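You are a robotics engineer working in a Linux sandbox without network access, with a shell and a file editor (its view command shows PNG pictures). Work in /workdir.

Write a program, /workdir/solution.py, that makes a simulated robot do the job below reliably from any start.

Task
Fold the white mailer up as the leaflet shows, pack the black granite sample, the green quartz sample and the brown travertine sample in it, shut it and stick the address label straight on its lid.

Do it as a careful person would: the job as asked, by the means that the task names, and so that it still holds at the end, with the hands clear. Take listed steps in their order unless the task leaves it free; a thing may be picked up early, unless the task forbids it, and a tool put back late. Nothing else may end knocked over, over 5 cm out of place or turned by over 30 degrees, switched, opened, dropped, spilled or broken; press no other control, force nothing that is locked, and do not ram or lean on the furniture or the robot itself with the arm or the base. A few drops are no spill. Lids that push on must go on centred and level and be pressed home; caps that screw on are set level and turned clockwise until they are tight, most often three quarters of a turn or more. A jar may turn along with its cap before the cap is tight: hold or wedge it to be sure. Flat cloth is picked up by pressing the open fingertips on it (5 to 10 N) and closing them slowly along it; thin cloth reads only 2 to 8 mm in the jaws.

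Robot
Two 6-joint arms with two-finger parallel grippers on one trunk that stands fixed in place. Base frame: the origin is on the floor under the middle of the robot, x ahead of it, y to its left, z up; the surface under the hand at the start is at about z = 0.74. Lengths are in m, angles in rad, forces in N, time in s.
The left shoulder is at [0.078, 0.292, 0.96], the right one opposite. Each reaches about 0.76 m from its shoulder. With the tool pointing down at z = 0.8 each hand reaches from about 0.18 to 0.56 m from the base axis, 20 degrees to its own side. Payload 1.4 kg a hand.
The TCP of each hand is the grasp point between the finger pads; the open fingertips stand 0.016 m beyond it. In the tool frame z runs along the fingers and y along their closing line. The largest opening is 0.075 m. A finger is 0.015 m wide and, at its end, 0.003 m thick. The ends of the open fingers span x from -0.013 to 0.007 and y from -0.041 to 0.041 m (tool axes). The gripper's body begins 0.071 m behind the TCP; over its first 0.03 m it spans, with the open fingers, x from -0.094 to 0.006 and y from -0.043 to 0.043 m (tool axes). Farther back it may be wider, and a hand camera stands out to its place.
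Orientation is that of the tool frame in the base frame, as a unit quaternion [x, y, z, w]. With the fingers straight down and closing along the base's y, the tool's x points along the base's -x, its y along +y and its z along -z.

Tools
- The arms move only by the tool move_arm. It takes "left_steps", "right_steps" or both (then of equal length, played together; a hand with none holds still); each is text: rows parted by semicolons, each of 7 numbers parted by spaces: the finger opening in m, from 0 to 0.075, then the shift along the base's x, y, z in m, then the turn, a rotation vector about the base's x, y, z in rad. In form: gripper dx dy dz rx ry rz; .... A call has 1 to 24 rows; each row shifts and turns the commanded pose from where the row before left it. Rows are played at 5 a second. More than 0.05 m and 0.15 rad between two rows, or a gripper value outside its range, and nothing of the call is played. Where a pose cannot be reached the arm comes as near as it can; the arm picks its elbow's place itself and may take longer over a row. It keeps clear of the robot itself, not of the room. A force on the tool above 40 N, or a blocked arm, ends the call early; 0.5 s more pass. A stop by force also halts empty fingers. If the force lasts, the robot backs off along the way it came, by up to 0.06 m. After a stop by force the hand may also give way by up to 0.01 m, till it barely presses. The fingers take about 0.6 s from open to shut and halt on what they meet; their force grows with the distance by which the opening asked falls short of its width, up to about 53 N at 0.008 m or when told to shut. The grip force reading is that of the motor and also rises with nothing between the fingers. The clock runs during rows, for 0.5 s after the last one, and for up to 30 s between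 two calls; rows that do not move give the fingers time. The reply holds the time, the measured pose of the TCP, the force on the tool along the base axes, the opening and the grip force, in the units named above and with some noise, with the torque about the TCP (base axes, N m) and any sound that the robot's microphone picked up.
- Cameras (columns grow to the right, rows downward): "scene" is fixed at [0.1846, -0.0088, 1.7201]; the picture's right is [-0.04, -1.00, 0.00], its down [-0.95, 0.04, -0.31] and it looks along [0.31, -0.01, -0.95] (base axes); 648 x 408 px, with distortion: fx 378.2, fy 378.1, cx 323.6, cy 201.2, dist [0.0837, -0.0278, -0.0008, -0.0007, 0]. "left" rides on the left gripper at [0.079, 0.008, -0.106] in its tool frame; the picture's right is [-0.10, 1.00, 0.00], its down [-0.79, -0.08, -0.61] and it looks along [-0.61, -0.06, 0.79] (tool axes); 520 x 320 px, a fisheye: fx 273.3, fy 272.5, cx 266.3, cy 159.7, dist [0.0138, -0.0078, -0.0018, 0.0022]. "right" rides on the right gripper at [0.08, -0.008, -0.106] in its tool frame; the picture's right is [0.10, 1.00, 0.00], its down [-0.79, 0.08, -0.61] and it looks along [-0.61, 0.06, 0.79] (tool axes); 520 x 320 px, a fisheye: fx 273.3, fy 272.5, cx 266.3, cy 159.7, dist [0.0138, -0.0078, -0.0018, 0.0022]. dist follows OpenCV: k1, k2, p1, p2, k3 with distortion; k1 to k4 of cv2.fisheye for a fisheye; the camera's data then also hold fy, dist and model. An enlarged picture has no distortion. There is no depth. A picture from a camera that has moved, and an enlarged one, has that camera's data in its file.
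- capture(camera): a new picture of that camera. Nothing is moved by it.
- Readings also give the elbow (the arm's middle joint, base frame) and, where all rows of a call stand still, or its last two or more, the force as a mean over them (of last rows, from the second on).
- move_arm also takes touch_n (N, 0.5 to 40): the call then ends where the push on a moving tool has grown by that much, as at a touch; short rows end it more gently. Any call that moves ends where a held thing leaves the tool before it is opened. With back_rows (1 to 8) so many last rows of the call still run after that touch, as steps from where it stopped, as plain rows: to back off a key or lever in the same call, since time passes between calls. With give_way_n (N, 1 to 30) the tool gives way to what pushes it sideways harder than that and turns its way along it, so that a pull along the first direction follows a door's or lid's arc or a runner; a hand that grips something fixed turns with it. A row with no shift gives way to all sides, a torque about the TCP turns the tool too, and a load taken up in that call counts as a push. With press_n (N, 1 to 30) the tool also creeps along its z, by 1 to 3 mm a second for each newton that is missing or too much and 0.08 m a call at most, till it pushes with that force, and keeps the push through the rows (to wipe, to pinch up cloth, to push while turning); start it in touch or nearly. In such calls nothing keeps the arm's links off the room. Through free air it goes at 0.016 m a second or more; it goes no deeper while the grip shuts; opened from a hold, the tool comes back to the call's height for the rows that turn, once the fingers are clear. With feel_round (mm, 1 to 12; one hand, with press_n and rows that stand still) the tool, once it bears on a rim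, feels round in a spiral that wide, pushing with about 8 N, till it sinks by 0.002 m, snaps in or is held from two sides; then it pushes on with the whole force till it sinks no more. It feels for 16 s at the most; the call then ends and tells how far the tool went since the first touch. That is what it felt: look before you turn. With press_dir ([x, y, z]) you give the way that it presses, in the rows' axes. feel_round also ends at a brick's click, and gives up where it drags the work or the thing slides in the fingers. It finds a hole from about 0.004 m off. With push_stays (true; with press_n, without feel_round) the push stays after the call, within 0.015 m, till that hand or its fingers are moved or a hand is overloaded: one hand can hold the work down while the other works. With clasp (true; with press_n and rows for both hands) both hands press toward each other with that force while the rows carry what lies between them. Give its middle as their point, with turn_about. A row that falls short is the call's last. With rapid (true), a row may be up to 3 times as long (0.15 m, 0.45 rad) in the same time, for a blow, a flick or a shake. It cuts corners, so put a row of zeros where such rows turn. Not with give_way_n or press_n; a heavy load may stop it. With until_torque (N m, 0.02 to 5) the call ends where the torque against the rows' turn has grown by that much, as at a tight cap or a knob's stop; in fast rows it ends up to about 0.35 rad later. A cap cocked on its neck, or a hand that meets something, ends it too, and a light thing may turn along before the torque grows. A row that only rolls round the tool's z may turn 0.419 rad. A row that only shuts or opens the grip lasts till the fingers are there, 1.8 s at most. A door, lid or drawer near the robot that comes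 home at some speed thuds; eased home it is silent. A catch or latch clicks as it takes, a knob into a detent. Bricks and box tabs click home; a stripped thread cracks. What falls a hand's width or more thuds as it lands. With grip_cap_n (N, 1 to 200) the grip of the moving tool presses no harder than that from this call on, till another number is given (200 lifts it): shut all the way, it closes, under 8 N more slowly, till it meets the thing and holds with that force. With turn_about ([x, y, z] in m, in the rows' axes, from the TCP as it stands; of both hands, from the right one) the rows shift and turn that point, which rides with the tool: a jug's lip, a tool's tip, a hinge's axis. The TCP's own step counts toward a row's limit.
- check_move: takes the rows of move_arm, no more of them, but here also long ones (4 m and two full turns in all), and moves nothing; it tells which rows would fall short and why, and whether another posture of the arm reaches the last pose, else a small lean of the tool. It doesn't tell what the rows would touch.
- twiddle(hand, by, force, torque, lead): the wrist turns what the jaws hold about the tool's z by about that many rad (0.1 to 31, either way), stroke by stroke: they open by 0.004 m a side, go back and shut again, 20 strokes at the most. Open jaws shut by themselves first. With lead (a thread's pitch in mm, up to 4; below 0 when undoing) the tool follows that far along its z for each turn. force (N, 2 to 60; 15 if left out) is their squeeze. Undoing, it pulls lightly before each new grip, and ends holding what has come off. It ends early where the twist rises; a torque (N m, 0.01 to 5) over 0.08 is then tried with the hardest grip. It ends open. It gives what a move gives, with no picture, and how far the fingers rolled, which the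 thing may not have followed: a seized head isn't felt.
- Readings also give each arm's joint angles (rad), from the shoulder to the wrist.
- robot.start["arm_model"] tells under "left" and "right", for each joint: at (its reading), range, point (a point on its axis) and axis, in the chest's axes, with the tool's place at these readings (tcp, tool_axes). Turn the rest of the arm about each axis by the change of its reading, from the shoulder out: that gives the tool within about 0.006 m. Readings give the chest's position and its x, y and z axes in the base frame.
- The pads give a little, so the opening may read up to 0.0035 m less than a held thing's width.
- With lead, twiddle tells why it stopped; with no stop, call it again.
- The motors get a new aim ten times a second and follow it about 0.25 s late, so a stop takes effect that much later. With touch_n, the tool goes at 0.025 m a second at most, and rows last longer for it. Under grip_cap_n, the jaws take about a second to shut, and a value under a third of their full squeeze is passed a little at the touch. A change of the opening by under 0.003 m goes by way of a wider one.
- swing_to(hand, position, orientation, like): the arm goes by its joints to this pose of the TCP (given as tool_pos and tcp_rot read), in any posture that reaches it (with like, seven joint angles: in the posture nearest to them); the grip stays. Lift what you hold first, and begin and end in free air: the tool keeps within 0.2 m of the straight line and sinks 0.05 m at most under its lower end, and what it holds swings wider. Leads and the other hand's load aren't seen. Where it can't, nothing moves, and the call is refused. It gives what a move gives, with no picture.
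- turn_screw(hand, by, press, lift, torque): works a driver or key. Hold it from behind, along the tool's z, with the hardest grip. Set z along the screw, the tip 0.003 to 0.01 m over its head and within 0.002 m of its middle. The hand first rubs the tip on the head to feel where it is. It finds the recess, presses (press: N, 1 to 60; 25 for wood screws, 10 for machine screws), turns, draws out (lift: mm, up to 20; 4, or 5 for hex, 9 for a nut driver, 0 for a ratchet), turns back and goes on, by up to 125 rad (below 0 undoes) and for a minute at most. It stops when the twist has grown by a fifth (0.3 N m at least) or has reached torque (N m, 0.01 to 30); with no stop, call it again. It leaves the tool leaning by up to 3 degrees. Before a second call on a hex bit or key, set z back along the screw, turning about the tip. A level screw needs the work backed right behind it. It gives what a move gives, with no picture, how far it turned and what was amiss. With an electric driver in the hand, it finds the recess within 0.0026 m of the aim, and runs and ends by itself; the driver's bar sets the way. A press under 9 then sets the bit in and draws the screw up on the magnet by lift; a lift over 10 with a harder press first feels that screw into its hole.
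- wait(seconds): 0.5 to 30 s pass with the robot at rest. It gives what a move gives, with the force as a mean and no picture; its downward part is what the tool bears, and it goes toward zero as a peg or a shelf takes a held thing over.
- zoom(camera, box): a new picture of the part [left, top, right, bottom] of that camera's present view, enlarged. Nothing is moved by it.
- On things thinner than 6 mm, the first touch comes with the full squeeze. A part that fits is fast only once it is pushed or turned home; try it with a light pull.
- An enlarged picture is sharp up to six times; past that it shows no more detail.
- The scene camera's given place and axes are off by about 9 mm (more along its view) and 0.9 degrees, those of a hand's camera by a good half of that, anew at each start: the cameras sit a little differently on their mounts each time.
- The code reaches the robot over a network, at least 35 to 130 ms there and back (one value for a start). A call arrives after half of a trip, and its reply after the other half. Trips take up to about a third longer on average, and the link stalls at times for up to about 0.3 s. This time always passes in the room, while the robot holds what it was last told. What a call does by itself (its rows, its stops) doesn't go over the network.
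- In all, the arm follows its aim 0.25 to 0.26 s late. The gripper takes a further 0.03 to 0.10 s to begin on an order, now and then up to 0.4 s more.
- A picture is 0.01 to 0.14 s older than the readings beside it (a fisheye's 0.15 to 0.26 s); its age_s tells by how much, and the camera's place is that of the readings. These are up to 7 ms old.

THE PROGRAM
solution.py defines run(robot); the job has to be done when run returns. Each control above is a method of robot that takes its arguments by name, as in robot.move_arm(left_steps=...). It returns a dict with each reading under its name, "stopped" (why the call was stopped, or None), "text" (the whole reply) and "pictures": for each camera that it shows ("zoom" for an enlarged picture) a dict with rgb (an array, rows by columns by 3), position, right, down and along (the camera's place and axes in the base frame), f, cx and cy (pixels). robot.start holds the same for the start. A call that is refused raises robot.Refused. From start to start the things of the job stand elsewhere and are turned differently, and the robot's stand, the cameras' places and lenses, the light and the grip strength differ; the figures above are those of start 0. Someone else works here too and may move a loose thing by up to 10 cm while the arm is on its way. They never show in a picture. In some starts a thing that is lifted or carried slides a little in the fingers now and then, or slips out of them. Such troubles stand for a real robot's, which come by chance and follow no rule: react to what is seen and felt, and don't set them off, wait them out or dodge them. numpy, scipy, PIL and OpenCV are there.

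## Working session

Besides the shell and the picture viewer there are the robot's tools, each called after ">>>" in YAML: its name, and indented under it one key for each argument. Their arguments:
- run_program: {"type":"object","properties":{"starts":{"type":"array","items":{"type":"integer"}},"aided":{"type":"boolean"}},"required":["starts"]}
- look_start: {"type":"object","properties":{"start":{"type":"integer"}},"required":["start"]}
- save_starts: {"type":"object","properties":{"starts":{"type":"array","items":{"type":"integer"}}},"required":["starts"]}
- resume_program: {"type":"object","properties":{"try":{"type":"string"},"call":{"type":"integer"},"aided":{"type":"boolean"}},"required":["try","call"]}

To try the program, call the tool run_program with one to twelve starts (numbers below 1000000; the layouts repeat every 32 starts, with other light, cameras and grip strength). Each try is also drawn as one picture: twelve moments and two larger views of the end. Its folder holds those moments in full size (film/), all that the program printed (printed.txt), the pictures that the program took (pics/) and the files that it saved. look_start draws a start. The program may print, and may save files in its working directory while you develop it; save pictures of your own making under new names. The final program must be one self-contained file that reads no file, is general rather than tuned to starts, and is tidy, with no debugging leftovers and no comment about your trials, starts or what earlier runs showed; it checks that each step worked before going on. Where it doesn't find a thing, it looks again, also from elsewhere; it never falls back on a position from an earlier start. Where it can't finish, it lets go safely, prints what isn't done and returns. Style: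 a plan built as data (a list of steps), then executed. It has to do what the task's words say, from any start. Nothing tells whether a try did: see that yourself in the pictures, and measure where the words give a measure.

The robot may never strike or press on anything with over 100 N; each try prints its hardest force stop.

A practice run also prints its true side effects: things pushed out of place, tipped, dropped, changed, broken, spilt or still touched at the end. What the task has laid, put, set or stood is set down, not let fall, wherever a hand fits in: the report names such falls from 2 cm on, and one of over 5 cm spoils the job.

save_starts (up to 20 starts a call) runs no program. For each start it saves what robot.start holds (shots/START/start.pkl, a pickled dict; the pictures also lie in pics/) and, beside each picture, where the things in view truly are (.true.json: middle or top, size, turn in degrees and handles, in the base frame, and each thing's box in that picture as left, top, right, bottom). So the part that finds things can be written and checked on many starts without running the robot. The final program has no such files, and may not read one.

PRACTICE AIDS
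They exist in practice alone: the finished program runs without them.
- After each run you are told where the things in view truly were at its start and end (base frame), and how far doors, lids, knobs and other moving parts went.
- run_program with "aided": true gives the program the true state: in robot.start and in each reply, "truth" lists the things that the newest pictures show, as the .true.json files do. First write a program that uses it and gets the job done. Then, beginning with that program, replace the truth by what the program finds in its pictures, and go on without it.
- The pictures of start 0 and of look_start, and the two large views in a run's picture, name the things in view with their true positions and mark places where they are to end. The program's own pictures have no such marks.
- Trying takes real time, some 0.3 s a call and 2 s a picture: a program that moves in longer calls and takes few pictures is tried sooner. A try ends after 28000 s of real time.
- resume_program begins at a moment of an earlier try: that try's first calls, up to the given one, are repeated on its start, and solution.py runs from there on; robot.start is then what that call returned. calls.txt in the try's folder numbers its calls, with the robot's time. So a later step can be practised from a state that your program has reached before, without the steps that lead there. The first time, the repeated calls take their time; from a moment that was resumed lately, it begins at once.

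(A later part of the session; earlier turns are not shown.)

```bash
cd /workdir; cat src/d_things.py src/e_ways.py src/f_job.py
```

```text
# ---------------------------------------------------------------- the other things on the table

STONES = ("black granite sample", "green quartz sample", "brown travertine sample")
STONE, FEEDER, LABEL = (45, 60, 16), (68, 101, 60), (56, 80, 0)
FEEDER_BEHIND, LABEL_ASIDE = 36, 18


def corners(T, size):
    return apply(T, [(u, v, z) for u, v in rectangle(*size[:2]) for z in (0, size[2])])


def largest(mask):
    parts = ndimage.label(mask)[0]
    return parts == 1 + np.argmax(np.bincount(parts.ravel(), minlength=2)[1:])


class Table:
    """The table's extent and what stands on it: the leaflet, the feeder with its label and the samples."""

    def __init__(self, eyes):
        self.eyes = eyes
        self.stones = {}
        picture = eyes.take()
        view = TopView(picture, (550, 0, TABLE), 560, 3)
        yellow = (view.rgb[..., 1] - view.rgb[..., 2]) * view.known
        middle = np.abs(view.points - view.middle).max(-1) < 280
        wood = ndimage.binary_opening(yellow > 0.65 * np.percentile(yellow[middle], 96), iterations=2)
        wood &= largest(wood | view.cover(eyes.box.faces(), 25))
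        rows, columns = (np.flatnonzero(wood.sum(axis) > 25)[[0, -1]] for axis in (1, 0))
        self.low, self.high = view.points[rows, columns, :2]
        self.wood = np.median(self._colour(view.rgb[wood]), 0)
        white = (view.white > 0) & view.known & ~view.cover(eyes.box.faces(), 20) & (view.points[..., 0] > self.high[0] - 330)
        board = view.points[largest(ndimage.binary_opening(ndimage.binary_closing(white, iterations=2), iterations=4))]
        board = board if len(board) else np.array([(self.high[0], 0, TABLE)])
        foot = np.unique(np.round(board[board[:, 0] < board[:, 0].min() + 70] / 14), axis=0) * 14
        self.leaflet = np.vstack([foot + (z / 5, 0, z) for z in np.arange(0, 260, 20)])
        self.label = self.feeder = None
        self.see_label(picture)

    @staticmethod
    def _colour(rgb):
        red, green, blue = np.moveaxis(np.log(rgb + 12), -1, 0)
        return np.stack([(green - red) / 0.16, (blue - red) / 0.3, red / 0.7], -1)

    def room(self, points):
        """How far points lie within the table's edges."""
        return np.minimum(points[..., :2] - self.low, self.high - points[..., :2]).min(-1)

    def points(self, without=()):
        stones = [block_points(pose, STONE) for name, pose in self.stones.items() if name not in without]
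        feeder = [] if self.feeder is None else [block_points(self.feeder, FEEDER)]
        label = [] if self.label is None or "label" in without else [block_points(self.label, LABEL)]
        return np.vstack([self.leaflet, *stones, *feeder, *label])

    def find_label(self, picture=None):
        """The pose of the label on its feeder, with y toward the feeder's far end."""
        def shapes(pose):
            return [corners(pose, LABEL)], [corners(pose @ shift(0, FEEDER_BEHIND, 0), (*FEEDER[:2], 0))]

        def patterns(pose):
            label, feeder = (view.cover(shape) for shape in shapes(pose))
            return view.pattern(shapes(pose)[0], 8), (feeder & ~label) / (feeder & ~label).sum()

        height = TABLE + FEEDER[2]
        view = TopView(picture or self.eyes.take(), (550, 0, height), 480, 3)
        on_table = self.room(view.points) > -40
        pose, score = view.find([view.white * on_table, (view.light < 105) & on_table], patterns, np.arange(0, 360, 8), height)
        if score < 1.5:
            return None
        view = TopView(self.eyes.take(around=corners(pose, (110, 130, 0))), pose[:3, 3], 75, 0.6)

        def rims(pose):
            label = view.cover(shapes(pose)[0])
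            within = label & ~view.cover([corners(pose, (LABEL[0] - 5, LABEL[1] - 5, 0))])
            around = view.cover(shapes(pose)[0], 4) & ~label
            return [within / within.sum() - around / around.sum()]

        return view.find([view.white], rims, yaw_of(pose) + np.arange(-9, 10), height)[0]

    def see_label(self, picture=None):
        """Looks for the label on its feeder; True if it is there."""
        self.label = self.find_label(picture)
        if self.label is not None:
            self.feeder = self.label @ shift(0, FEEDER_BEHIND, -FEEDER[2])
        return self.label is not None

    def label_waits(self):
        """Whether the label is still where it was seen."""
        view = TopView(self.eyes.take(), self.label[:3, 3], 60, 2)
        place = view.cover([corners(self.label @ shift(0, 15, 0), (44, 40, 0))])
        return np.mean((view.white > 0)[place] & view.known[place]) > 0.25

    def _strange(self, view):
        """Positive where the table does not look like wood and zero where it is hidden; also the wood's colour and where it is open."""
        others = self.eyes.box.faces() + [self.leaflet] + ([] if self.feeder is None else [corners(self.feeder, FEEDER)])
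        others += [] if self.label is None else [corners(self.label, LABEL)]
        bare, colour = (self.room(view.points) > 2) & ~view.cover(others, 4), self._colour(view.rgb)
        near_wood = bare & view.known & (np.linalg.norm(colour - self.wood, axis=-1) < 1.3)
        wood = np.median(colour[near_wood], 0) if near_wood.sum() > 200 else self.wood
        return np.clip(np.linalg.norm(colour - wood, axis=-1) * 2 - 1.7, -1, 1) * bare, wood, ~view.cover(others, 2)

    def _stone_near(self, picture, pose, reach, grain):
        """The pose of the sample near a pose, how clear it is, and its colour."""
        def patterns(at):
            shape = [corners(at, STONE)]
            return [view.cover(shape) / view.cover(shape).sum() / 2] + view.outline(shape)

        view = TopView(picture, (*pose[:2, 3], TABLE + STONE[2]), reach, grain)
        strange, wood, free = self._strange(view)
        pose, score = view.find([strange, *edge_ways(self._colour(view.rgb), 0.08 * grain) * free], patterns, np.arange(0, 180, 3), TABLE)
        return pose, score, np.median(self._colour(view.rgb[view.cover([corners(pose, STONE)])]) - wood, 0)

    def find_stones(self, wanted):
        """Looks all over the table for these samples; True if each was found."""
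        picture = self.eyes.take()
        view = TopView(picture, (500, 0, TABLE + STONE[2]), 480, 3)
        parts, count = ndimage.label(ndimage.binary_opening((self._strange(view)[0] > 0) & view.known, iterations=4))
        found = [self._stone_near(picture, shift(view.points[parts == i + 1].mean(0)), 62, 1.2) for i in range(min(count, 12))]
        found = [one for i, one in enumerate(found) if all(np.linalg.norm(one[0] - other[0]) > 30 for other in found[:i])]
        found = sorted((one for one in found if one[1] > 0.7), key=lambda one: -one[1])[:len(wanted)]
        marks = {STONES[1]: lambda one: 2 * one[2][0] - one[2][1], STONES[2]: lambda one: -one[2][1], STONES[0]: lambda one: one[2][1]}
        if len(found) < len(wanted):
            return False
        for name in (name for name in marks if name in wanted):
            self.stones[name] = found.pop(np.argmax([marks[name](one) for one in found]))[0]
        return True

    def see_stone(self, name, camera):
        """Looks closely at where a sample should be; True if it is there, or nearly."""
        pose = self.stones[name]
        picture = self.eyes.take(camera, corners(pose, (120, 130, 16)) if camera == "scene" else None)
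        pose, score, _ = self._stone_near(picture, pose, 62, 1)
        if score > 0.7:
            self.stones[name] = lying(*pose[:2, 3], yaw_of(self.stones[name]) + wrap(yaw_of(pose) - yaw_of(self.stones[name]), 180), TABLE)
        return score > 0.7


# ---------------------------------------------------------------- the hands' ways
# Each is given for the right hand on a mailer at the origin; `placed` carries it over to either hand.

FLAT = Mailer(np.eye(4))
CHAIN = ("outer", "top", "inner")
CHAIN_END = 237.3
SCOOP_GAP = 60
WEIGHT, CREASE_STIFFNESS = 0.75, 570


def up(height, T):
    return shift(0, 0, height) @ T


def behind(distance, T):
    return T @ shift(0, 0, -distance)


def facing(box, hand):
    """The mailer at the origin, mirrored for the left hand, so that the hand's own side is the right one."""
    def other_side(name):
        first = name.split()[0]
        return name.replace(first, OTHER[first]) if hand == L and first in SIDE else name

    return Mailer(np.eye(4), {other_side(name): angle for name, angle in box.angles.items()})


def placed(box, hand, poses):
    return box.pose @ sided(hand, np.array(poses))


def sliding(x, keys, rows):
    """The row for x, between rows that hold at the keys."""
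    return [np.interp(x, keys, column) for column in zip(*rows)]


def scoop(inward, height, lean=6, skew=-11, swing=16, corner=-6):
    """The outer finger at the end of the flat side chain: it drags the edge up, then wriggles under it."""
    return (shift(CHAIN_END - inward, -5, height - CARD / 2) @ turn(EY, lean) @ turn(UP, swing) @ turn(EX, skew)
            @ frame((0, 0, 0), -UP, -EX) @ shift(-corner, SCOOP_GAP / 2, 0))


SCOOP_UP = [scoop(19, -2), scoop(22, 26)]
SCOOP_UNDER = [scoop(22, 26, 7, 30, 16), scoop(22, 26, 7, 30, -14), scoop(22, 28, 25, 0, -12, 6), scoop(23, 29, 45, 0, 0, 6)]
SCOOP_GRIP = [scoop(25, 26, 64, 0, 0, 6), scoop(45, 18, 64, 0, 0, 6)]


def chain_grip(bend=1.0):
    return FLAT.bent({"right outer": 8 * bend, "right top": 9 * bend, "right inner": 9 * bend}).grip("right inner", 194, 0, 180, 1)


def chain_push(angle):
    """The outer finger behind the side chain as it stands at an angle."""
    lean, = sliding(angle, (30, 60, 102), [(50,), (40,), (10,)])
    at = (86 + 118 * np.cos(np.radians(angle)), -15, 118 * np.sin(np.radians(angle)))
    return tool(at, lean, -min(28, angle / 2), 0) @ shift(0, SCOOP_GAP / 2, 0)


EAR_LEANS = {"front": ((32, -12, -60), (25, 0, -60), (22, 18, -60)), "back": ((45, 0, -20), (38, -12, -40), (30, -25, -60))}


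def ear_push(box, end, angle, behind=5):
    """A fingertip low on the back of an ear, whose wall gives a little while the ear is pushed."""
    ear, wall = "right %s ear" % end, box.angles[end]
    given = min(wall + 12, max(wall, 93))
    bent = box.bent({ear: angle, end: np.interp(angle, (0, 20, 60, 100), (wall, given, given, wall))})
    low, high = (bent.point(ear, 116, v if end == "back" else -v, -behind) for v in (57, 100))
    return tool(low + (high - low) * max((15 - low[2]) / (high[2] - low[2]), 0.26), *sliding(angle, (0, 75, 150), EAR_LEANS[end]))


def brace(wall, u=83, rise=0):
    """The jaws round both ears of a side, with the palm's edge on the front one."""
    at = FLAT.bent({"front": wall, "right front ear": 90}).point("right front ear", 92, -125.5)
    return tool((u, at[1], at[2] + rise), 0, -45, 0) @ shift(-6, 0, 84)


def ear_grip(wall, ear=94):
    at = FLAT.bent({"back": wall, "right back ear": ear}).point("right back ear", 106, 101)
    return tool(at, 0, max(-50, -50 + (92 - wall) * 0.9), 0)


def ears_spread(angle):
    """The fingers pushing both ears in like swinging doors, and their gap."""
    sine, cosine = np.sin(np.radians(angle - 90)), np.cos(np.radians(angle - 90))
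    return tool((80 - 40 * sine + 7 * cosine, 0, 42), 42, -10, 90), np.clip(2 * (54 - 40 * cosine - 6 * sine), 28, WIDE)


def roll(u, height, lean, gap=WIDE):
    """The inner finger on the side chain, which it lays over the ears and curls down inside."""
    return tool((u, -5, height), lean, -25, 0) @ shift(0, -gap / 2, 0)


ROLL_OVER = [roll(200, 85, 30), roll(125, 122, 25), roll(88, 132, 20), roll(55, 125, 20), roll(33, 106, 20), roll(22, 80, 20)]
ROLL_OUTSIDE = ROLL_OVER[0] @ shift(0, -30, 0)
CURL_GAPS = (75, 58, 44, 32, 24)
ROLL_DOWN = [roll(78 + 57 * np.cos(np.radians(angle)), 79 + 57 * np.sin(np.radians(angle)), lean, gap)
             for angle, lean, gap in zip((200, 220, 235, 248, 254), (12, 5, 0, 0, 0), CURL_GAPS)]
SIDE_SEAT, SIDE_GRIP = tool((80, 6, 25), 0, -32, 0), tool((80, -12, 45), 0, -32, 0)
BASE_HOLDS = [tool((u, v, CARD / 2), out, ahead, spin) for u, v in ((15, 0), (35, 0), (30, -10))
              for out in (15, 25, 35) for ahead in (-25, -12, 0) for spin in (30, 50, 70, 90)]


def stone_grip(lean=30, short=3):
    """The jaws across a sample whose foot is at the origin."""
    return tool((0, -short, 0), 0, -lean, 0)


def flap_grip(box, angle):
    return box.bent({"lid": 0, "flap": angle}).grip("flap", 42, 268, 215, 1)


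def wing_grip(box, wing, lid, slant):
    return box.bent({"right wing": wing, "lid": lid}).grip("right wing", 116.3, 204.5, 180 + slant, 1)


def lid_push(box, lid, behind=6):
    at = box.bent({"lid": lid}).point("lid", 0, np.interp(lid, (40, 62), (214.5, 202.5)), -behind)
    return tool(at, 45, -12, 0)


def flap_fold(box, lid, flap):
    """The fingers' flank on the flap's end; a push there does not close the lid."""
    along, tilt = sliding(flap, (50, 80, 96, 116), ((19, 5), (19, 5), (17, 12), (15, 30)))
    at = box.bent({"lid": lid, "flap": flap}).point("flap", 2, 301, -2)
    return tool(at - along * np.roll(heading(45 + tilt), 1), 10, -tilt, 0) @ shift(6, 0, 0)


def flap_push(box, lid, flap, behind=3):
    """A fingertip on the back of the creased flap."""
    at = box.bent({"lid": lid, "flap": flap}).point("flap", 2, 278, -behind)
    return tool(at, 14, -np.interp(lid + flap, (105, 157, 175), (22, 44, 50)), 0)


def label_pinch(height, pitch, flip, slant=0, along=-27):
    """The jaws above and below the near end of a label whose middle is at the origin."""
    return shift(0, along, height) @ turn(UP, slant) @ frame((0, 0, 0), EY - UP * np.tan(np.radians(pitch)), flip * UP)


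def carried(hand, poses):
    """The carrying hand's poses for poses of an unbent mailer in the room, given for the right hand."""
    mirror = np.diag([1, SIDE[hand], 1, 1.0]) @ np.array(poses) @ np.diag([SIDE[hand], 1, 1, 1.0])
    return mirror @ sided(hand, chain_grip(0))


def hanging(box, hand, grip, give=1):
    """The mailer as it hangs from a hand on its side chain, whose creases give under its weight."""
    def held(box):
        return box.at(grip @ inverse(sided(hand, facing(box, hand).grip("right inner", 194, 0, 180, 1))))

    weight = WEIGHT / len(box.points())
    for _ in range(4):
        box, angles = held(box), {}
        for crease in (hand + " " + name for name in CHAIN):
            levers = box.points([name for name in PANELS if hangs_on(name, crease)]) - box.point(crease, *PANELS[crease][1])
            moment = weight * np.cross(levers.sum(0), UP) @ box.pose[:3, 1] * -SIDE[hand]
            angles[crease] = give * np.degrees(moment / CREASE_STIFFNESS)
        box = box.bent(angles)
    return held(box)


def twist(share):
    """How the mailer is tipped back in the air while the other hand folds its front wall."""
    return posed(*sliding(share, (0, 0.25, 0.5, 0.75, 1), ((456, 1, 1020, -140, -18, -6), (441, 25, 1028, -131, 1, -2),
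                 (422, 43, 1021, -121, 20, -1), (409, 51, 1001, -112, 40, -4), (411, 50, 977, -103, 59, -10))))


def front_grip(box):
    return box.grip("front", 50, -96, 90, -1)


def toppled(ahead, height, yaw, slope, pitch):
    """The base tipped forward about the back wall's crease, while the lid bears on the table."""
    return lying(ahead, 0, yaw, TABLE + height) @ turn(EY, -slope) @ turn(EX, pitch) @ shift(0, -54, 0)


TOPPLE = [toppled(*row) for row in ((50, 270, -94, 20, -45), (35, 170, -91, 16, -50), (10, 100, -89, 12, -58), (0, 70, -87, 10, -75),
                                    (0, 55, -86, 8, -95), (0, 45, -86, 8, -115), (0, 45, -86, 8, -135), (0, 45, -86, 8, -145))]
RIGHTING = [toppled(*row) for row in ((0, 50, -86, 8, -115), (0, 60, -86, 10, -90), (0, 110, -88, 14, -70), (20, 200, -94, 18, -40))]


# ---------------------------------------------------------------- what all steps use

REST = {hand: frame((280, -440 * side, 920), -UP, EY) for hand, side in SIDE.items()}
NOTHING = np.array([[2000.0, 0, 0]])


def require(condition, what):
    if not condition:
        raise Trouble(what)


class Job:
    """The arms, the eyes, what is known of the table and the places chosen for the work."""

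    def __init__(self, robot):
        self.arms = Arms(robot)
        self.eyes = Eyes(robot, self.arms)
        self.table = None
        self.places = {}
        self.carrier = self.tucker = R
        self.holder = (None, None)
        self.slide, self.stuck, self.moves = [], [], []
        self.locked, self.packed = [], []
        self.put_down, self.bending = None, {}

    @property
    def box(self):
        return self.eyes.box

    def on(self, hand, poses):
        return placed(self.box, hand, poses)

    def seen_by(self, hand):
        return facing(self.box, hand)

    def things(self, without=()):
        return np.vstack([self.box.points(without), self.table.points(without)]) if self.table else NOTHING

    def travel(self, hand, T, gap=None, without=(), bulk=0):
        self.arms.travel(hand, T, self.things(without), gap, bulk)

    def rest(self, *hands):
        for hand in hands:
            if hand == self.holder[0]:
                self.release()
            if np.abs(between(self.arms.pose(hand), REST[hand])).max() > 25:
                self.travel(hand, REST[hand])

    def look(self, *hands, **doubts):
        """Finds the mailer again; a hand that holds it off its middle tilts it a little."""
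        doubts = {"tilt": 2 if self.holder[1] == "side" else 0.3, "least": 0.32 if self.holder[0] else 0.38, **doubts}
        require(self.eyes.look(*hands, **doubts), "the mailer is not in sight")

    def approach(self, hand, T, gap, without=(), bulk=0, **doubts):
        """Takes a hand to a pose that is given for the mailer, and makes sure from there that the mailer has stayed."""
        for _ in range(4):
            goal = self.on(hand, T)
            self.travel(hand, goal, gap, without, bulk)
            self.look(hand, **doubts)
            if np.abs(between(goal, self.on(hand, T))).max() < 15:
                return self.arms.settle({hand: within_reach(hand, self.on(hand, T))})
        raise Trouble("the mailer does not stay in place")

    def check_bend(self, *hands, **doubts):
        """Looks how far the creases that were being bent have stayed bent."""
        self.eyes.expect(self.bending, or_as_before=True)
        self.bending = {}
        self.look(*hands, **doubts)

    def release(self):
        """Takes off the hand that holds the mailer down."""
        (hand, hold), self.holder = self.holder, (None, None)
        if hold == "base":
            self.arms.lift(hand, 100)
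        elif hold:
            self.arms.jaws(hand, 34)
            self.arms.go(hand, behind(30, self.arms.aim[hand]), up(70, behind(45, self.arms.aim[hand])))


def withdraw(job, hand):
    """Lets a hand go of whatever it is on, by the freest way."""
    arms = job.arms
    arms.unload(hand)
    room = Room(job.things(), arms.balls(OTHER[hand]))
    if room.clearance(arms.balls(hand)).min() > 12:
        return
    if arms.gap[hand] < 15 and arms.opening(hand) > 1:
        arms.jaws(hand, min(WIDE, arms.opening(hand) + 14))
    ways = np.array([[up(share * high, behind(share * back, arms.aim[hand])) for share in (0.25, 0.5, 1)]
                     for back, high in ((70, 5), (50, 35), (25, 60), (0, 75))])
    free = np.sort(room.clearance(balls_at(hand, joints_for(hand, ways)[0], arms.gap[hand])), -1)[..., :4].mean((1, 2))
    arms.go(hand, ways[np.argmax(free + np.minimum(arms.spare(hand, ways).min(1), 0)), -1], step=15)


def recover(job):
    """Sets down what is carried, takes both hands off and looks at the mailer anew."""
    put_down, job.put_down = job.put_down, None
    steps = [put_down] if put_down and job.arms.carrying and job.arms.opening(job.arms.carrying) > 1 else []
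    job.arms.carrying = None
    order = [OTHER[job.holder[0]], job.holder[0]] if job.holder[0] else [L, R]
    job.holder = (None, None)
    steps += [lambda hand=hand: withdraw(job, hand) for hand in order] + [lambda hand=hand: job.rest(hand) for hand in order + order]
    job.eyes.expect(job.bending, or_as_before=True)
    job.bending = {}
    for step in steps + [lambda: job.look(slide=15, creep=5)]:
        try:
            step()
        except (Trouble, job.arms.robot.Refused):
            pass


def viewpoints(job, hand):
    """Varied poses of a hand from which its camera sees much of the mailer."""
    rng, points, room = np.random.default_rng(1), job.box.points()[::8], Room(job.things())
    middle = Mailer(lying(*np.clip(points.mean(0)[:2] - (50, 0), (340, -70), (430, 70)), -90))
    poses = placed(middle, hand, [tool(row[:3], *row[3:]) for row in rng.uniform((-60, -100, 90, -10, -65, -80), (160, 120, 190, 65, 15, 110), (600, 6))])
    q, spare = joints_for(hand, poses)
    sights = np.array([apply(inverse(T @ job.eyes.mount[hand]), points) for T in poses])
    share = np.mean((np.abs(sights[..., 0]) < sights[..., 2]) & (np.abs(sights[..., 1] / sights[..., 2] + 0.15) < 0.45), 1)
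    good = np.flatnonzero((spare > 7) & (share > 0.35) & (room.clearance(balls_at(hand, q, WIDE)).min(1) > 35))
    require(len(good) > 7, "the %s camera has no view of the mailer" % hand)
    chosen = [good[np.argmax(share[good])]]
    while len(chosen) < 7:
        chosen.append(good[np.linalg.norm(q[good, None] - q[chosen], axis=2).min(1).argmax()])
    for i in range(1, len(chosen)):
        chosen[i:] = sorted(chosen[i:], key=lambda k: np.linalg.norm(q[k] - q[chosen[i - 1]]))
    return poses[chosen]


def find_stones(job):
    """Looks all over the table for the samples, if need be with the hands farther aside."""
    wanted = [name for name in STONES if name not in job.packed]
    if not job.table.find_stones(wanted):
        for hand, side in SIDE.items():
            job.travel(hand, shift(-60, -85 * side, 30) @ REST[hand], 0)
        require(job.table.find_stones(wanted), "a sample is not in sight")


def survey(job):
    """Finds the mailer and the other things."""
    job.rest(L, R)
    if job.table is None:
        job.eyes.search()
    job.look(creep=0)
    job.table = Table(job.eyes)
    require(job.table.label is not None, "the label is not in sight")
    find_stones(job)


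def align(job, hand):
    """Learns by its camera where a hand truly is."""
    pictures = []
    for T in viewpoints(job, hand):
        job.travel(hand, T, WIDE)
        if job.eyes.look(hand, slide=4, creep=0):
            pictures += job.eyes.pictures
    job.rest(hand)
    require(len(pictures) > 4, "the %s camera does not show the mailer" % hand)
    job.eyes.learn_fingertips(hand, pictures)
```

```bash
cd /workdir; cat src/g_places.py src/h_stones.py
```

```text
# ---------------------------------------------------------------- where to work

STANDING = {"front": 77, "back": 60}
BOXED = FLAT.bent({**{name: 90 for name in CREASES if "wing" not in name}, "lid": 0, "flap": 0})
WING_SLANTS = (56, 42)


def grid(xs, ys, yaws, z=TABLE + CARD / 2):
    return np.array([lying(x, y, yaw, z) for x in xs for y in ys for yaw in yaws])


def moved(places, points):
    return points @ np.swapaxes(places[:, :3, :3], 1, 2) + places[:, None, :3, 3]


def apart(A, B):
    """How far a mailer has to go from one pose to another."""
    return np.linalg.norm((A - B)[..., :2, 3], axis=-1) + 170 * np.linalg.norm((A - B)[..., :2, 0], axis=-1)


def over_stones(balls, radii, middles):
    """The free space between balls and samples that lie at these spots."""
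    low = (balls[..., 2] - radii < TABLE + STONE[2] + 25).reshape(-1, len(radii)).any(0)
    balls, radii = balls[..., None, low, :], radii[low]
    beside = np.linalg.norm(balls[..., :2] - middles[:, None], axis=-1) - np.hypot(*STONE[:2]) / 2
    return (np.hypot(np.maximum(beside, 0), np.maximum(balls[..., 2] - TABLE - STONE[2], 0)) - radii).min(-1, initial=99)


class Work:
    """A piece of work at the origin: points that the card sweeps, points that need the table, and poses of the hands.

    The side chains that a finger has to get under should not end right at the table's edge.
    """

    def __init__(self, card, feet, ways, scooped=()):
        self.card, self.feet, self.ways = card, np.array(feet, float), [(hand, np.array(poses)) for hand, poses in ways]
        self.ends = np.array([(SIDE[hand] * CHAIN_END, 0, 0) for hand in scooped]).reshape(-1, 3)

    def sweep(self, places):
        """The balls that cover the card and the arms at these places, and their radii."""
        arms = [balls_at(hand, joints_for(hand, places[:, None] @ poses)[0], SCOOP_GAP).reshape(len(places), -1, 3) for hand, poses in self.ways]
        return (np.concatenate([moved(places, self.card)] + arms, 1),
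                np.r_[np.zeros(len(self.card)), np.tile(RADII, sum(len(poses) for _, poses in self.ways))])

    def ease(self, job, places, care=1):
        """How well the work fits at these places; samples that are in its way count against it."""
        spare = np.min([job.arms.spare(hand, places[:, None] @ poses).min(1) for hand, poses in self.ways], 0)
        ease = np.minimum(spare, job.table.room(moved(places, self.feet)).min(1) / 2)
        ease = np.minimum(ease, 4 + np.abs(job.table.room(moved(places, self.ends)) - 10).min(1, initial=99) / 6)
        tree = cKDTree(job.table.points(without=STONES))
        stones = np.array([pose[:2, 3] for pose in job.table.stones.values()]).reshape(-1, 2)
        in_way = np.full(len(places), 99.0)
        for part in np.array_split(np.flatnonzero(ease > min(ease.max(), 8) - 8), 1 + len(places) // 40):
            if len(part):
                balls, radii = self.sweep(places[part])
                free = np.minimum(tree.query(balls, distance_upper_bound=80)[0] - 6, before_chest(balls, radii)) - radii
                ease[part] = np.minimum(ease[part], free.min(1) * 0.8)
                free = over_stones(balls, radii, stones)
                in_way[part] = 1.2 * (free < 10).sum(1) + np.maximum(4 - free, 0) @ [name in job.stuck for name in job.table.stones]
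        return np.minimum(ease, 8) + np.minimum(ease, 20) / 5 - care * in_way

    def best(self, job, places, costs=0):
        scores = self.ease(job, places) - costs
        return places[scores.argmax()], scores.max()


def piled(box, heights, step=5):
    return np.vstack([box.points()[::step] + UP * height for height in heights])


def taking_up(hand):
    poses = [scoop(-14, 60), scoop(-14, 0), *SCOOP_UP, *SCOOP_UNDER, *SCOOP_GRIP, chain_grip(), up(130, chain_grip()), up(270, chain_grip())]
    return Work(piled(FLAT, (0, 60), 3), [(-40 * SIDE[hand], 20, 0), (130 * SIDE[hand], 20, 0)], [(hand, sided(hand, np.array(poses)))], [hand])


def twisting(hand):
    shares, other = np.linspace(0, 1, 5), OTHER[hand]
    grips = carried(hand, [twist(share) for share in shares])
    boxes = [hanging(FLAT.bent({"front": 135 * share}), hand, grip) for share, grip in zip(shares, grips)]
    fronts = [placed(box, other, front_grip(facing(box, other))) for box in boxes]
    return Work(np.vstack([box.points()[::5] for box in boxes]), [(500, 0, 0)], [(hand, grips), (other, [behind(70, fronts[0])] + fronts)])


def toppling(hand):
    def bearing(pose):
        pitch, height = np.degrees(np.arctan2(-pose[2, 1], pose[2, 2])), apply(pose, (0, 54, 0))[2] - TABLE
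        return Mailer(pose, {"front": 77, "back": max(0, pitch - np.degrees(np.arcsin(min(height / 247, 1))))}).points()[::4]

    card = [bearing(pose) * (1, SIDE[hand], 1) for pose in TOPPLE[1:] + RIGHTING]
    card += [hanging(FLAT.bent({"front": 77}), hand, grip).points()[::4] for grip in carried(hand, [TOPPLE[0], RIGHTING[-1]])]
    return Work(np.vstack(card), [(x, y, 0) for x in (150, 250) for y in (-60, 60)], [(hand, carried(hand, TOPPLE + RIGHTING))])


def folding_sides(carrier):
    box = FLAT.bent(STANDING)
    both = [ear_push(box, end, angle) for end in EAR_LEANS for angle in (0, 75, 145)] + [ear_push(box, end, 0, 28) for end in EAR_LEANS]
    both += [scoop(-14, 0), *SCOOP_UNDER, chain_push(30), chain_push(90), behind(70, ROLL_OUTSIDE), ROLL_OUTSIDE, *ROLL_OVER[1::2], SIDE_SEAT]
    own = {R: [ear_grip(60), ear_grip(97)], L: [brace(73), brace(93), ears_spread(50)[0], ears_spread(160)[0]]}
    own[carrier] += [chain_grip(), behind(55, chain_grip())]
    return Work(piled(box, (0, 60), 3), along_outline(rectangle(150, 80), 200), [(hand, sided(hand, np.array(both + own[hand]))) for hand in SIDE], SIDE)


def shutting(tucker):
    own = {tucker: [flap_grip(BOXED, 0), flap_grip(BOXED, 66), flap_push(BOXED, 64, 112)], OTHER[tucker]: [lid_push(BOXED, 38), lid_push(BOXED, 90)]}
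    for hand, slant in zip(own, WING_SLANTS):
        own[hand] += [wing_grip(BOXED, wing, lid, slant) for wing, lid in ((0, 0), (94, 0), (94, 40))]
    return Work(BOXED.points()[::3], along_outline(rectangle(150, 80), 200), [(hand, sided(hand, np.array(poses))) for hand, poses in own.items()])


def shutting_place(tucker):
    return lying(425, -72 * SIDE[tucker], -90)


def slide_way(job, goal):
    """Poses through which the flat blank slides to a goal clear of the feeder and the leaflet, with the points that it sweeps."""
    start, tree, rim = job.box.pose, cKDTree(job.table.points(without=STONES)), FLAT.points()[::3]
    wanted = min(18, tree.query(moved(np.array([start, goal]), rim))[0].min() - 4)
    vias = np.r_[[goal], grid(np.arange(300, 481, 30), np.arange(-90, 151, 30), [yaw_of(blend(start, goal, share)) for share in (0, 0.5, 1)])]
    vias = vias[tree.query(moved(vias, rim), distance_upper_bound=20)[0].min(1) > wanted]
    for via in vias[np.argsort(apart(start, vias) + 1.1 * apart(vias, goal))[:30]]:
        steps = [blend(a, b, share) for a, b in ((start, via), (via, goal)) for share in np.linspace(0, 1, 2 + int(apart(a, b) / 20))]
        swept = moved(np.array(steps), rim).reshape(-1, 3)
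        if tree.query(swept, distance_upper_bound=20)[0].min() > wanted:
            return [via, goal], swept
    return None, None


def best_places(job):
    """The least ease of the work, the hand that carries the blank, the way it is slid, the places, and balls that cover all of it."""
    options = []
    for hand in SIDE:
        starts = np.r_[[job.box.pose], grid(np.r_[330:371:10, 390:471:20], np.arange(-90, 151, 30), np.arange(-114, -71, 6))]
        far = apart(starts, job.box.pose)
        scores = taking_up(hand).ease(job, starts) - np.where(far > 1, 3 + far / 100, 0)
        for i in np.argsort(-scores)[:8]:
            slide, swept = slide_way(job, starts[i]) if i else ([], NOTHING)
            if slide is not None:
                break
        else:
            continue
        sides = grid(np.arange(345, 451, 15), np.arange(-75, 151, 15), (-100, -95, -90, -85))
        drift = np.min([apart(sides, shift(-15, 0, 0) @ shutting_place(tucker)) for tucker in SIDE], 0)
        works = {"start": (taking_up(hand), starts[i], scores[i])}
        for name, work, places, costs in (
                ("twist", twisting(hand), grid((20, 0, -20, -40), (0, -40, 40), [0], 30), 0),
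                ("topple", toppling(hand), grid(np.arange(310, 441, 15), SIDE[hand] * np.arange(-60, 91, 15), SIDE[hand] * np.arange(-20, 6, 4), 0), 0),
                ("sides", folding_sides(hand), sides, drift / 60)):
            works[name] = (work, *work.best(job, places, costs))
        scores = [score for _, _, score in works.values()]
        options.append((min(scores) + np.mean(scores), hand, slide, swept, works))
    require(options, "there is no room to work in")
    _, hand, slide, swept, works = max(options, key=lambda option: option[0])
    sweeps = [work.sweep(place[None]) for work, place, _ in works.values()] + [(swept[None], np.zeros(len(swept)))]
    needed = np.concatenate([balls[0] for balls, _ in sweeps]), np.concatenate([radii for _, radii in sweeps])
    ease = min(work.ease(job, place[None], 0)[0] for work, place, _ in works.values())
    return ease, hand, slide, {name: place for name, (_, place, _) in works.items()}, needed


# ---------------------------------------------------------------- moving the samples

PACKING = [(hand, 30, 3) for hand in SIDE]
ANY_WAY = [(hand, *lean) for hand in SIDE for lean in ((30, 3), (15, 2), (0, 0), (-15, 0), (40, 5), (46, 15))]


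def raised(points):
    return points[points[:, 2] > TABLE + 2 * CARD]


def over(poses):
    return up(50, behind(25, poses))


def grip_ease(job, box, hand, name, poses, gap):
    """How well a hand can come down to these poses at a sample, beside a mailer."""
    poses, room = np.array([poses, over(poses)]), Room(raised(np.vstack([box.points(), job.table.points([name])])), floor=0)
    return np.minimum(job.arms.spare(hand, poses), 4 + room.clearance(balls_at(hand, joints_for(hand, poses)[0], gap)).min(-1)).min(0)


def stone_hold(job, name, ways, box=None):
    """The best of some ways (hand, lean, shortfall) to grip a sample: its ease, the hand, the turn from the sample, the grip and the width."""
    options = []
    for hand in sorted({way[0] for way in ways}):
        grips = [(yaw, stone_grip(*way[1:]), STONE[yaw // 90 % 2], abs(way[1] - 30) / 10) for yaw in (0, 90, 180, 270) for way in ways if way[0] == hand]
        poses = np.array([job.table.stones[name] @ turn(UP, yaw) @ grip for yaw, grip, _, _ in grips])
        options += [(min(ease, 9) + ease / 50 - (width - STONE[0]) / 5 - cost, ease, hand, yaw, grip, width)
                    for ease, (yaw, grip, width, cost) in zip(grip_ease(job, box or job.box, hand, name, poses, 72), grips)]
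    return max(options, key=lambda option: option[0])[1:]


def find_stone(job, name):
    """Makes sure where a sample lies, if need be by looking all over the table."""
    if not job.table.see_stone(name, "scene"):
        job.rest(L, R)
        job.look()
        find_stones(job)


def pick_stone(job, name, ways):
    """Lifts a sample; returns the hand, the turn from the sample, the grip and the width."""
    arms, stones = job.arms, job.table.stones
    for _ in range(4):
        ease, hand, yaw, grip, width = stone_hold(job, name, ways)
        require(ease > -2, "the %s cannot be gripped" % name)
        before = stones[name]
        job.rest(OTHER[hand])
        job.travel(hand, over(before @ turn(UP, yaw) @ grip), min(WIDE, width + 25))
        if not job.table.see_stone(name, hand):
            job.rest(hand)
            find_stone(job, name)
        elif apart(stones[name], before) < 45:
            break
    else:
        raise Trouble("the %s does not stay in place" % name)
    T = stones[name] @ turn(UP, yaw) @ grip
    arms.go(hand, up(26, T))
    arms.settle({hand: up(22, T)})
    arms.touch(hand, 30, 6)
    require((arms.pose(hand) - T)[2, 3] < 8, "a finger has come down on the %s" % name)
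    arms.lift(hand, 2)
    arms.grip(hand, width - 5, width + 4, "the " + name)
    arms.carrying, job.put_down = hand, lambda: (job.travel(hand, over(T), without=[name]), set_stone(job, hand, T, width))
    arms.go(hand, up(25, arms.aim[hand]), within_reach(hand, over(arms.aim[hand])))
    return hand, yaw, grip, width


def set_stone(job, hand, T, width):
    """Lowers the sample from above a pose till it bears on something, and lets go."""
    arms = job.arms
    above = arms.aim[hand]
    if arms.go(hand, up(18, T), touch_n=12):
        arms.go(hand, above)
        raise Trouble("the sample has met something on its way down")
    arms.settle({hand: up(16, T)})
    require(arms.touch(hand, 45, 6), "the sample does not come to rest")
    arms.carrying = None
    arms.jaws(hand, min(WIDE, width + 11))
    arms.go(hand, up(24, arms.aim[hand]), above)


def parking(job, name, needed=(NOTHING, np.zeros(1))):
    """Where a sample would be clear of the balls that the work needs, and easy to take again.

    Returns how good that is, the way to grip it, the spot for that grip and the sample's pose there.
    """
    spots = np.mgrid[215:680:12, -460:480:12].reshape(2, -1).T
    spots = spots[job.table.room(spots) > 30]
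    spots = spots[cKDTree(job.things(without=[name])[:, :2]).query(spots)[0] > 50]
    free = np.concatenate([over_stones(*needed, part) for part in np.array_split(spots, 40)])
    merit = np.minimum(np.minimum(free / 2 + 2, job.table.room(spots) / 2 - 13), 11)
    far = np.linalg.norm(spots - job.table.stones[name][:2, 3], axis=1)
    options = [(-99, None, None, job.table.stones[name])]
    for way in ANY_WAY:
        ease, hand, yaw, grip, width = stone_hold(job, name, [way])
        if ease > -2:
            poses = np.array([lying(*spot, np.degrees(np.arctan2(*(spot - SHOULDER[hand][:2])[::-1])) - 90, TABLE) for spot in spots])
            now = np.minimum(ease, grip_ease(job, job.box, hand, name, poses @ grip, 72))
            later = grip_ease(job, BOXED.at(job.places["sides"]), hand, name, poses @ stone_grip(), 72)
            scores = np.min([now, later, merit], 0) + 5 * np.minimum(now, 0) - far / 200 - way[2] / 5 - (width - STONE[0]) / 5
            options.append((scores.max(), way, poses[scores.argmax()], poses[scores.argmax()] @ turn(UP, -yaw)))
    return max(options, key=lambda option: option[0])


def park_stone(job, name, way, spot, _):
    hand, yaw, grip, width = pick_stone(job, name, [way])
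    job.travel(hand, over(spot @ grip), without=[name], bulk=25)
    set_stone(job, hand, spot @ grip, width)
    job.table.stones[name] = spot @ turn(UP, -yaw)


def clearing(job, needed):
    """The moves for samples that lie in the way of the folding, or that the folded mailer would stand before.

    A sample that is hard to grip may go by way of a handier spot.  Also tells how far each is still in the way.
    """
    moves, stones, now = [], job.table.stones, dict(job.table.stones)
    for name in sorted(STONES, key=lambda name: -stone_hold(job, name, ANY_WAY)[0]):
        free = over_stones(*needed, now[name][None, :2, 3])[0]
        if free < 4 or stone_hold(job, name, ANY_WAY, BOXED.at(job.places["sides"]))[0] < 3:
            steps = [parking(job, name, needed)]
            if free < 4 and steps[0][0] < 4:
                first = parking(job, name)
                stones[name] = first[-1]
                steps = max(steps, [first, parking(job, name, needed)], key=lambda way: min(step[0] for step in way) - 3 * len(way))
            good = min(step[0] for step in steps) > min(0, free / 2)
            moves += [(name, *step[1:]) for step in steps if good]
            stones[name] = steps[-1][-1] if good else now[name]
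    job.table.stones = now
    return moves, {name: max(0, 2 - over_stones(*needed, pose[None, :2, 3])[0]) for name, pose in stones.items()}


def choose_places(job):
    """Settles the places for the work, round those samples that cannot be laid elsewhere."""
    job.stuck, options = [], []
    for _ in range(3):
        ease, job.carrier, job.slide, job.places, needed = best_places(job)
        job.moves, in_way = clearing(job, needed)
        options.append((min(ease, 4) - sum(in_way.values()), job.carrier, job.slide, job.places, job.moves))
        worst = max(in_way, key=in_way.get)
        if not in_way[worst] or worst in job.stuck:
            break
        job.stuck.append(worst)
    _, job.carrier, job.slide, job.places, job.moves = max(options, key=lambda option: option[0])


def clear_stones(job):
    for move in job.moves:
        park_stone(job, *move)


def draw_near(job, name):
    """Drags a sample that is too far off to be gripped toward the robot, under a fingertip."""
    arms, top = job.arms, job.table.stones[name][:3, 3] + UP * STONE[2]
    hand = min(SIDE, key=lambda one: np.linalg.norm(top - SHOULDER[one]))
    T = lying(*top[:2], np.degrees(np.arctan2(*(top - SHOULDER[hand])[1::-1])) - 90, top[2]) @ stone_grip(48, 12)
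    job.rest(OTHER[hand])
    job.travel(hand, up(35, T), 0)
    bear_down(job, hand, T, 6)
    arms.go(hand, shift(-60 * unit(T[:3, 2] * (1, 1, 0))) @ arms.aim[hand], step=8, press_n=6, press_dir=[0, 0, -1])
    arms.lift(hand, 60)
    job.rest(hand)
    find_stone(job, name)


def make_way(job, name):
    """Gets at a sample that cannot be gripped: moves the box if that is in the way, else the sample."""
    tree = cKDTree(job.table.points())
    places = [place for place in grid((390, 425), np.arange(-120, 121, 30), [-90]) if tree.query(BOXED.at(place).points())[0].min() > 35]
    scores = [min(stone_hold(job, name, ANY_WAY, BOXED.at(place))[0], 8) - apart(place, job.box.pose) / 100 for place in places]
    if scores and max(scores) > 0:
        move_box(job, places[np.argmax(scores)])
    else:
        draw_near(job, name)


def pack_stone(job, name):
    """Lays a sample in the middle of the mailer, on those that are in it already."""
    job.release()
    job.places["sides"] = job.box.pose
    find_stone(job, name)
    if stone_hold(job, name, ANY_WAY)[0] < 0:
        make_way(job, name)
    if stone_hold(job, name, PACKING)[0] < 3:
        score, *move = parking(job, name)
        if score > 0:
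            park_stone(job, name, *move)
    hand, _, grip, width = pick_stone(job, name, PACKING)
    level = CARD / 2 + STONE[2] * len(job.packed)
    job.approach(hand, shift(0, -8, 115) @ grip, 0, without=[name], bulk=22)
    set_stone(job, hand, job.on(hand, shift(0, 2, level) @ grip), width)
    job.packed.append(name)
    del job.table.stones[name]
```

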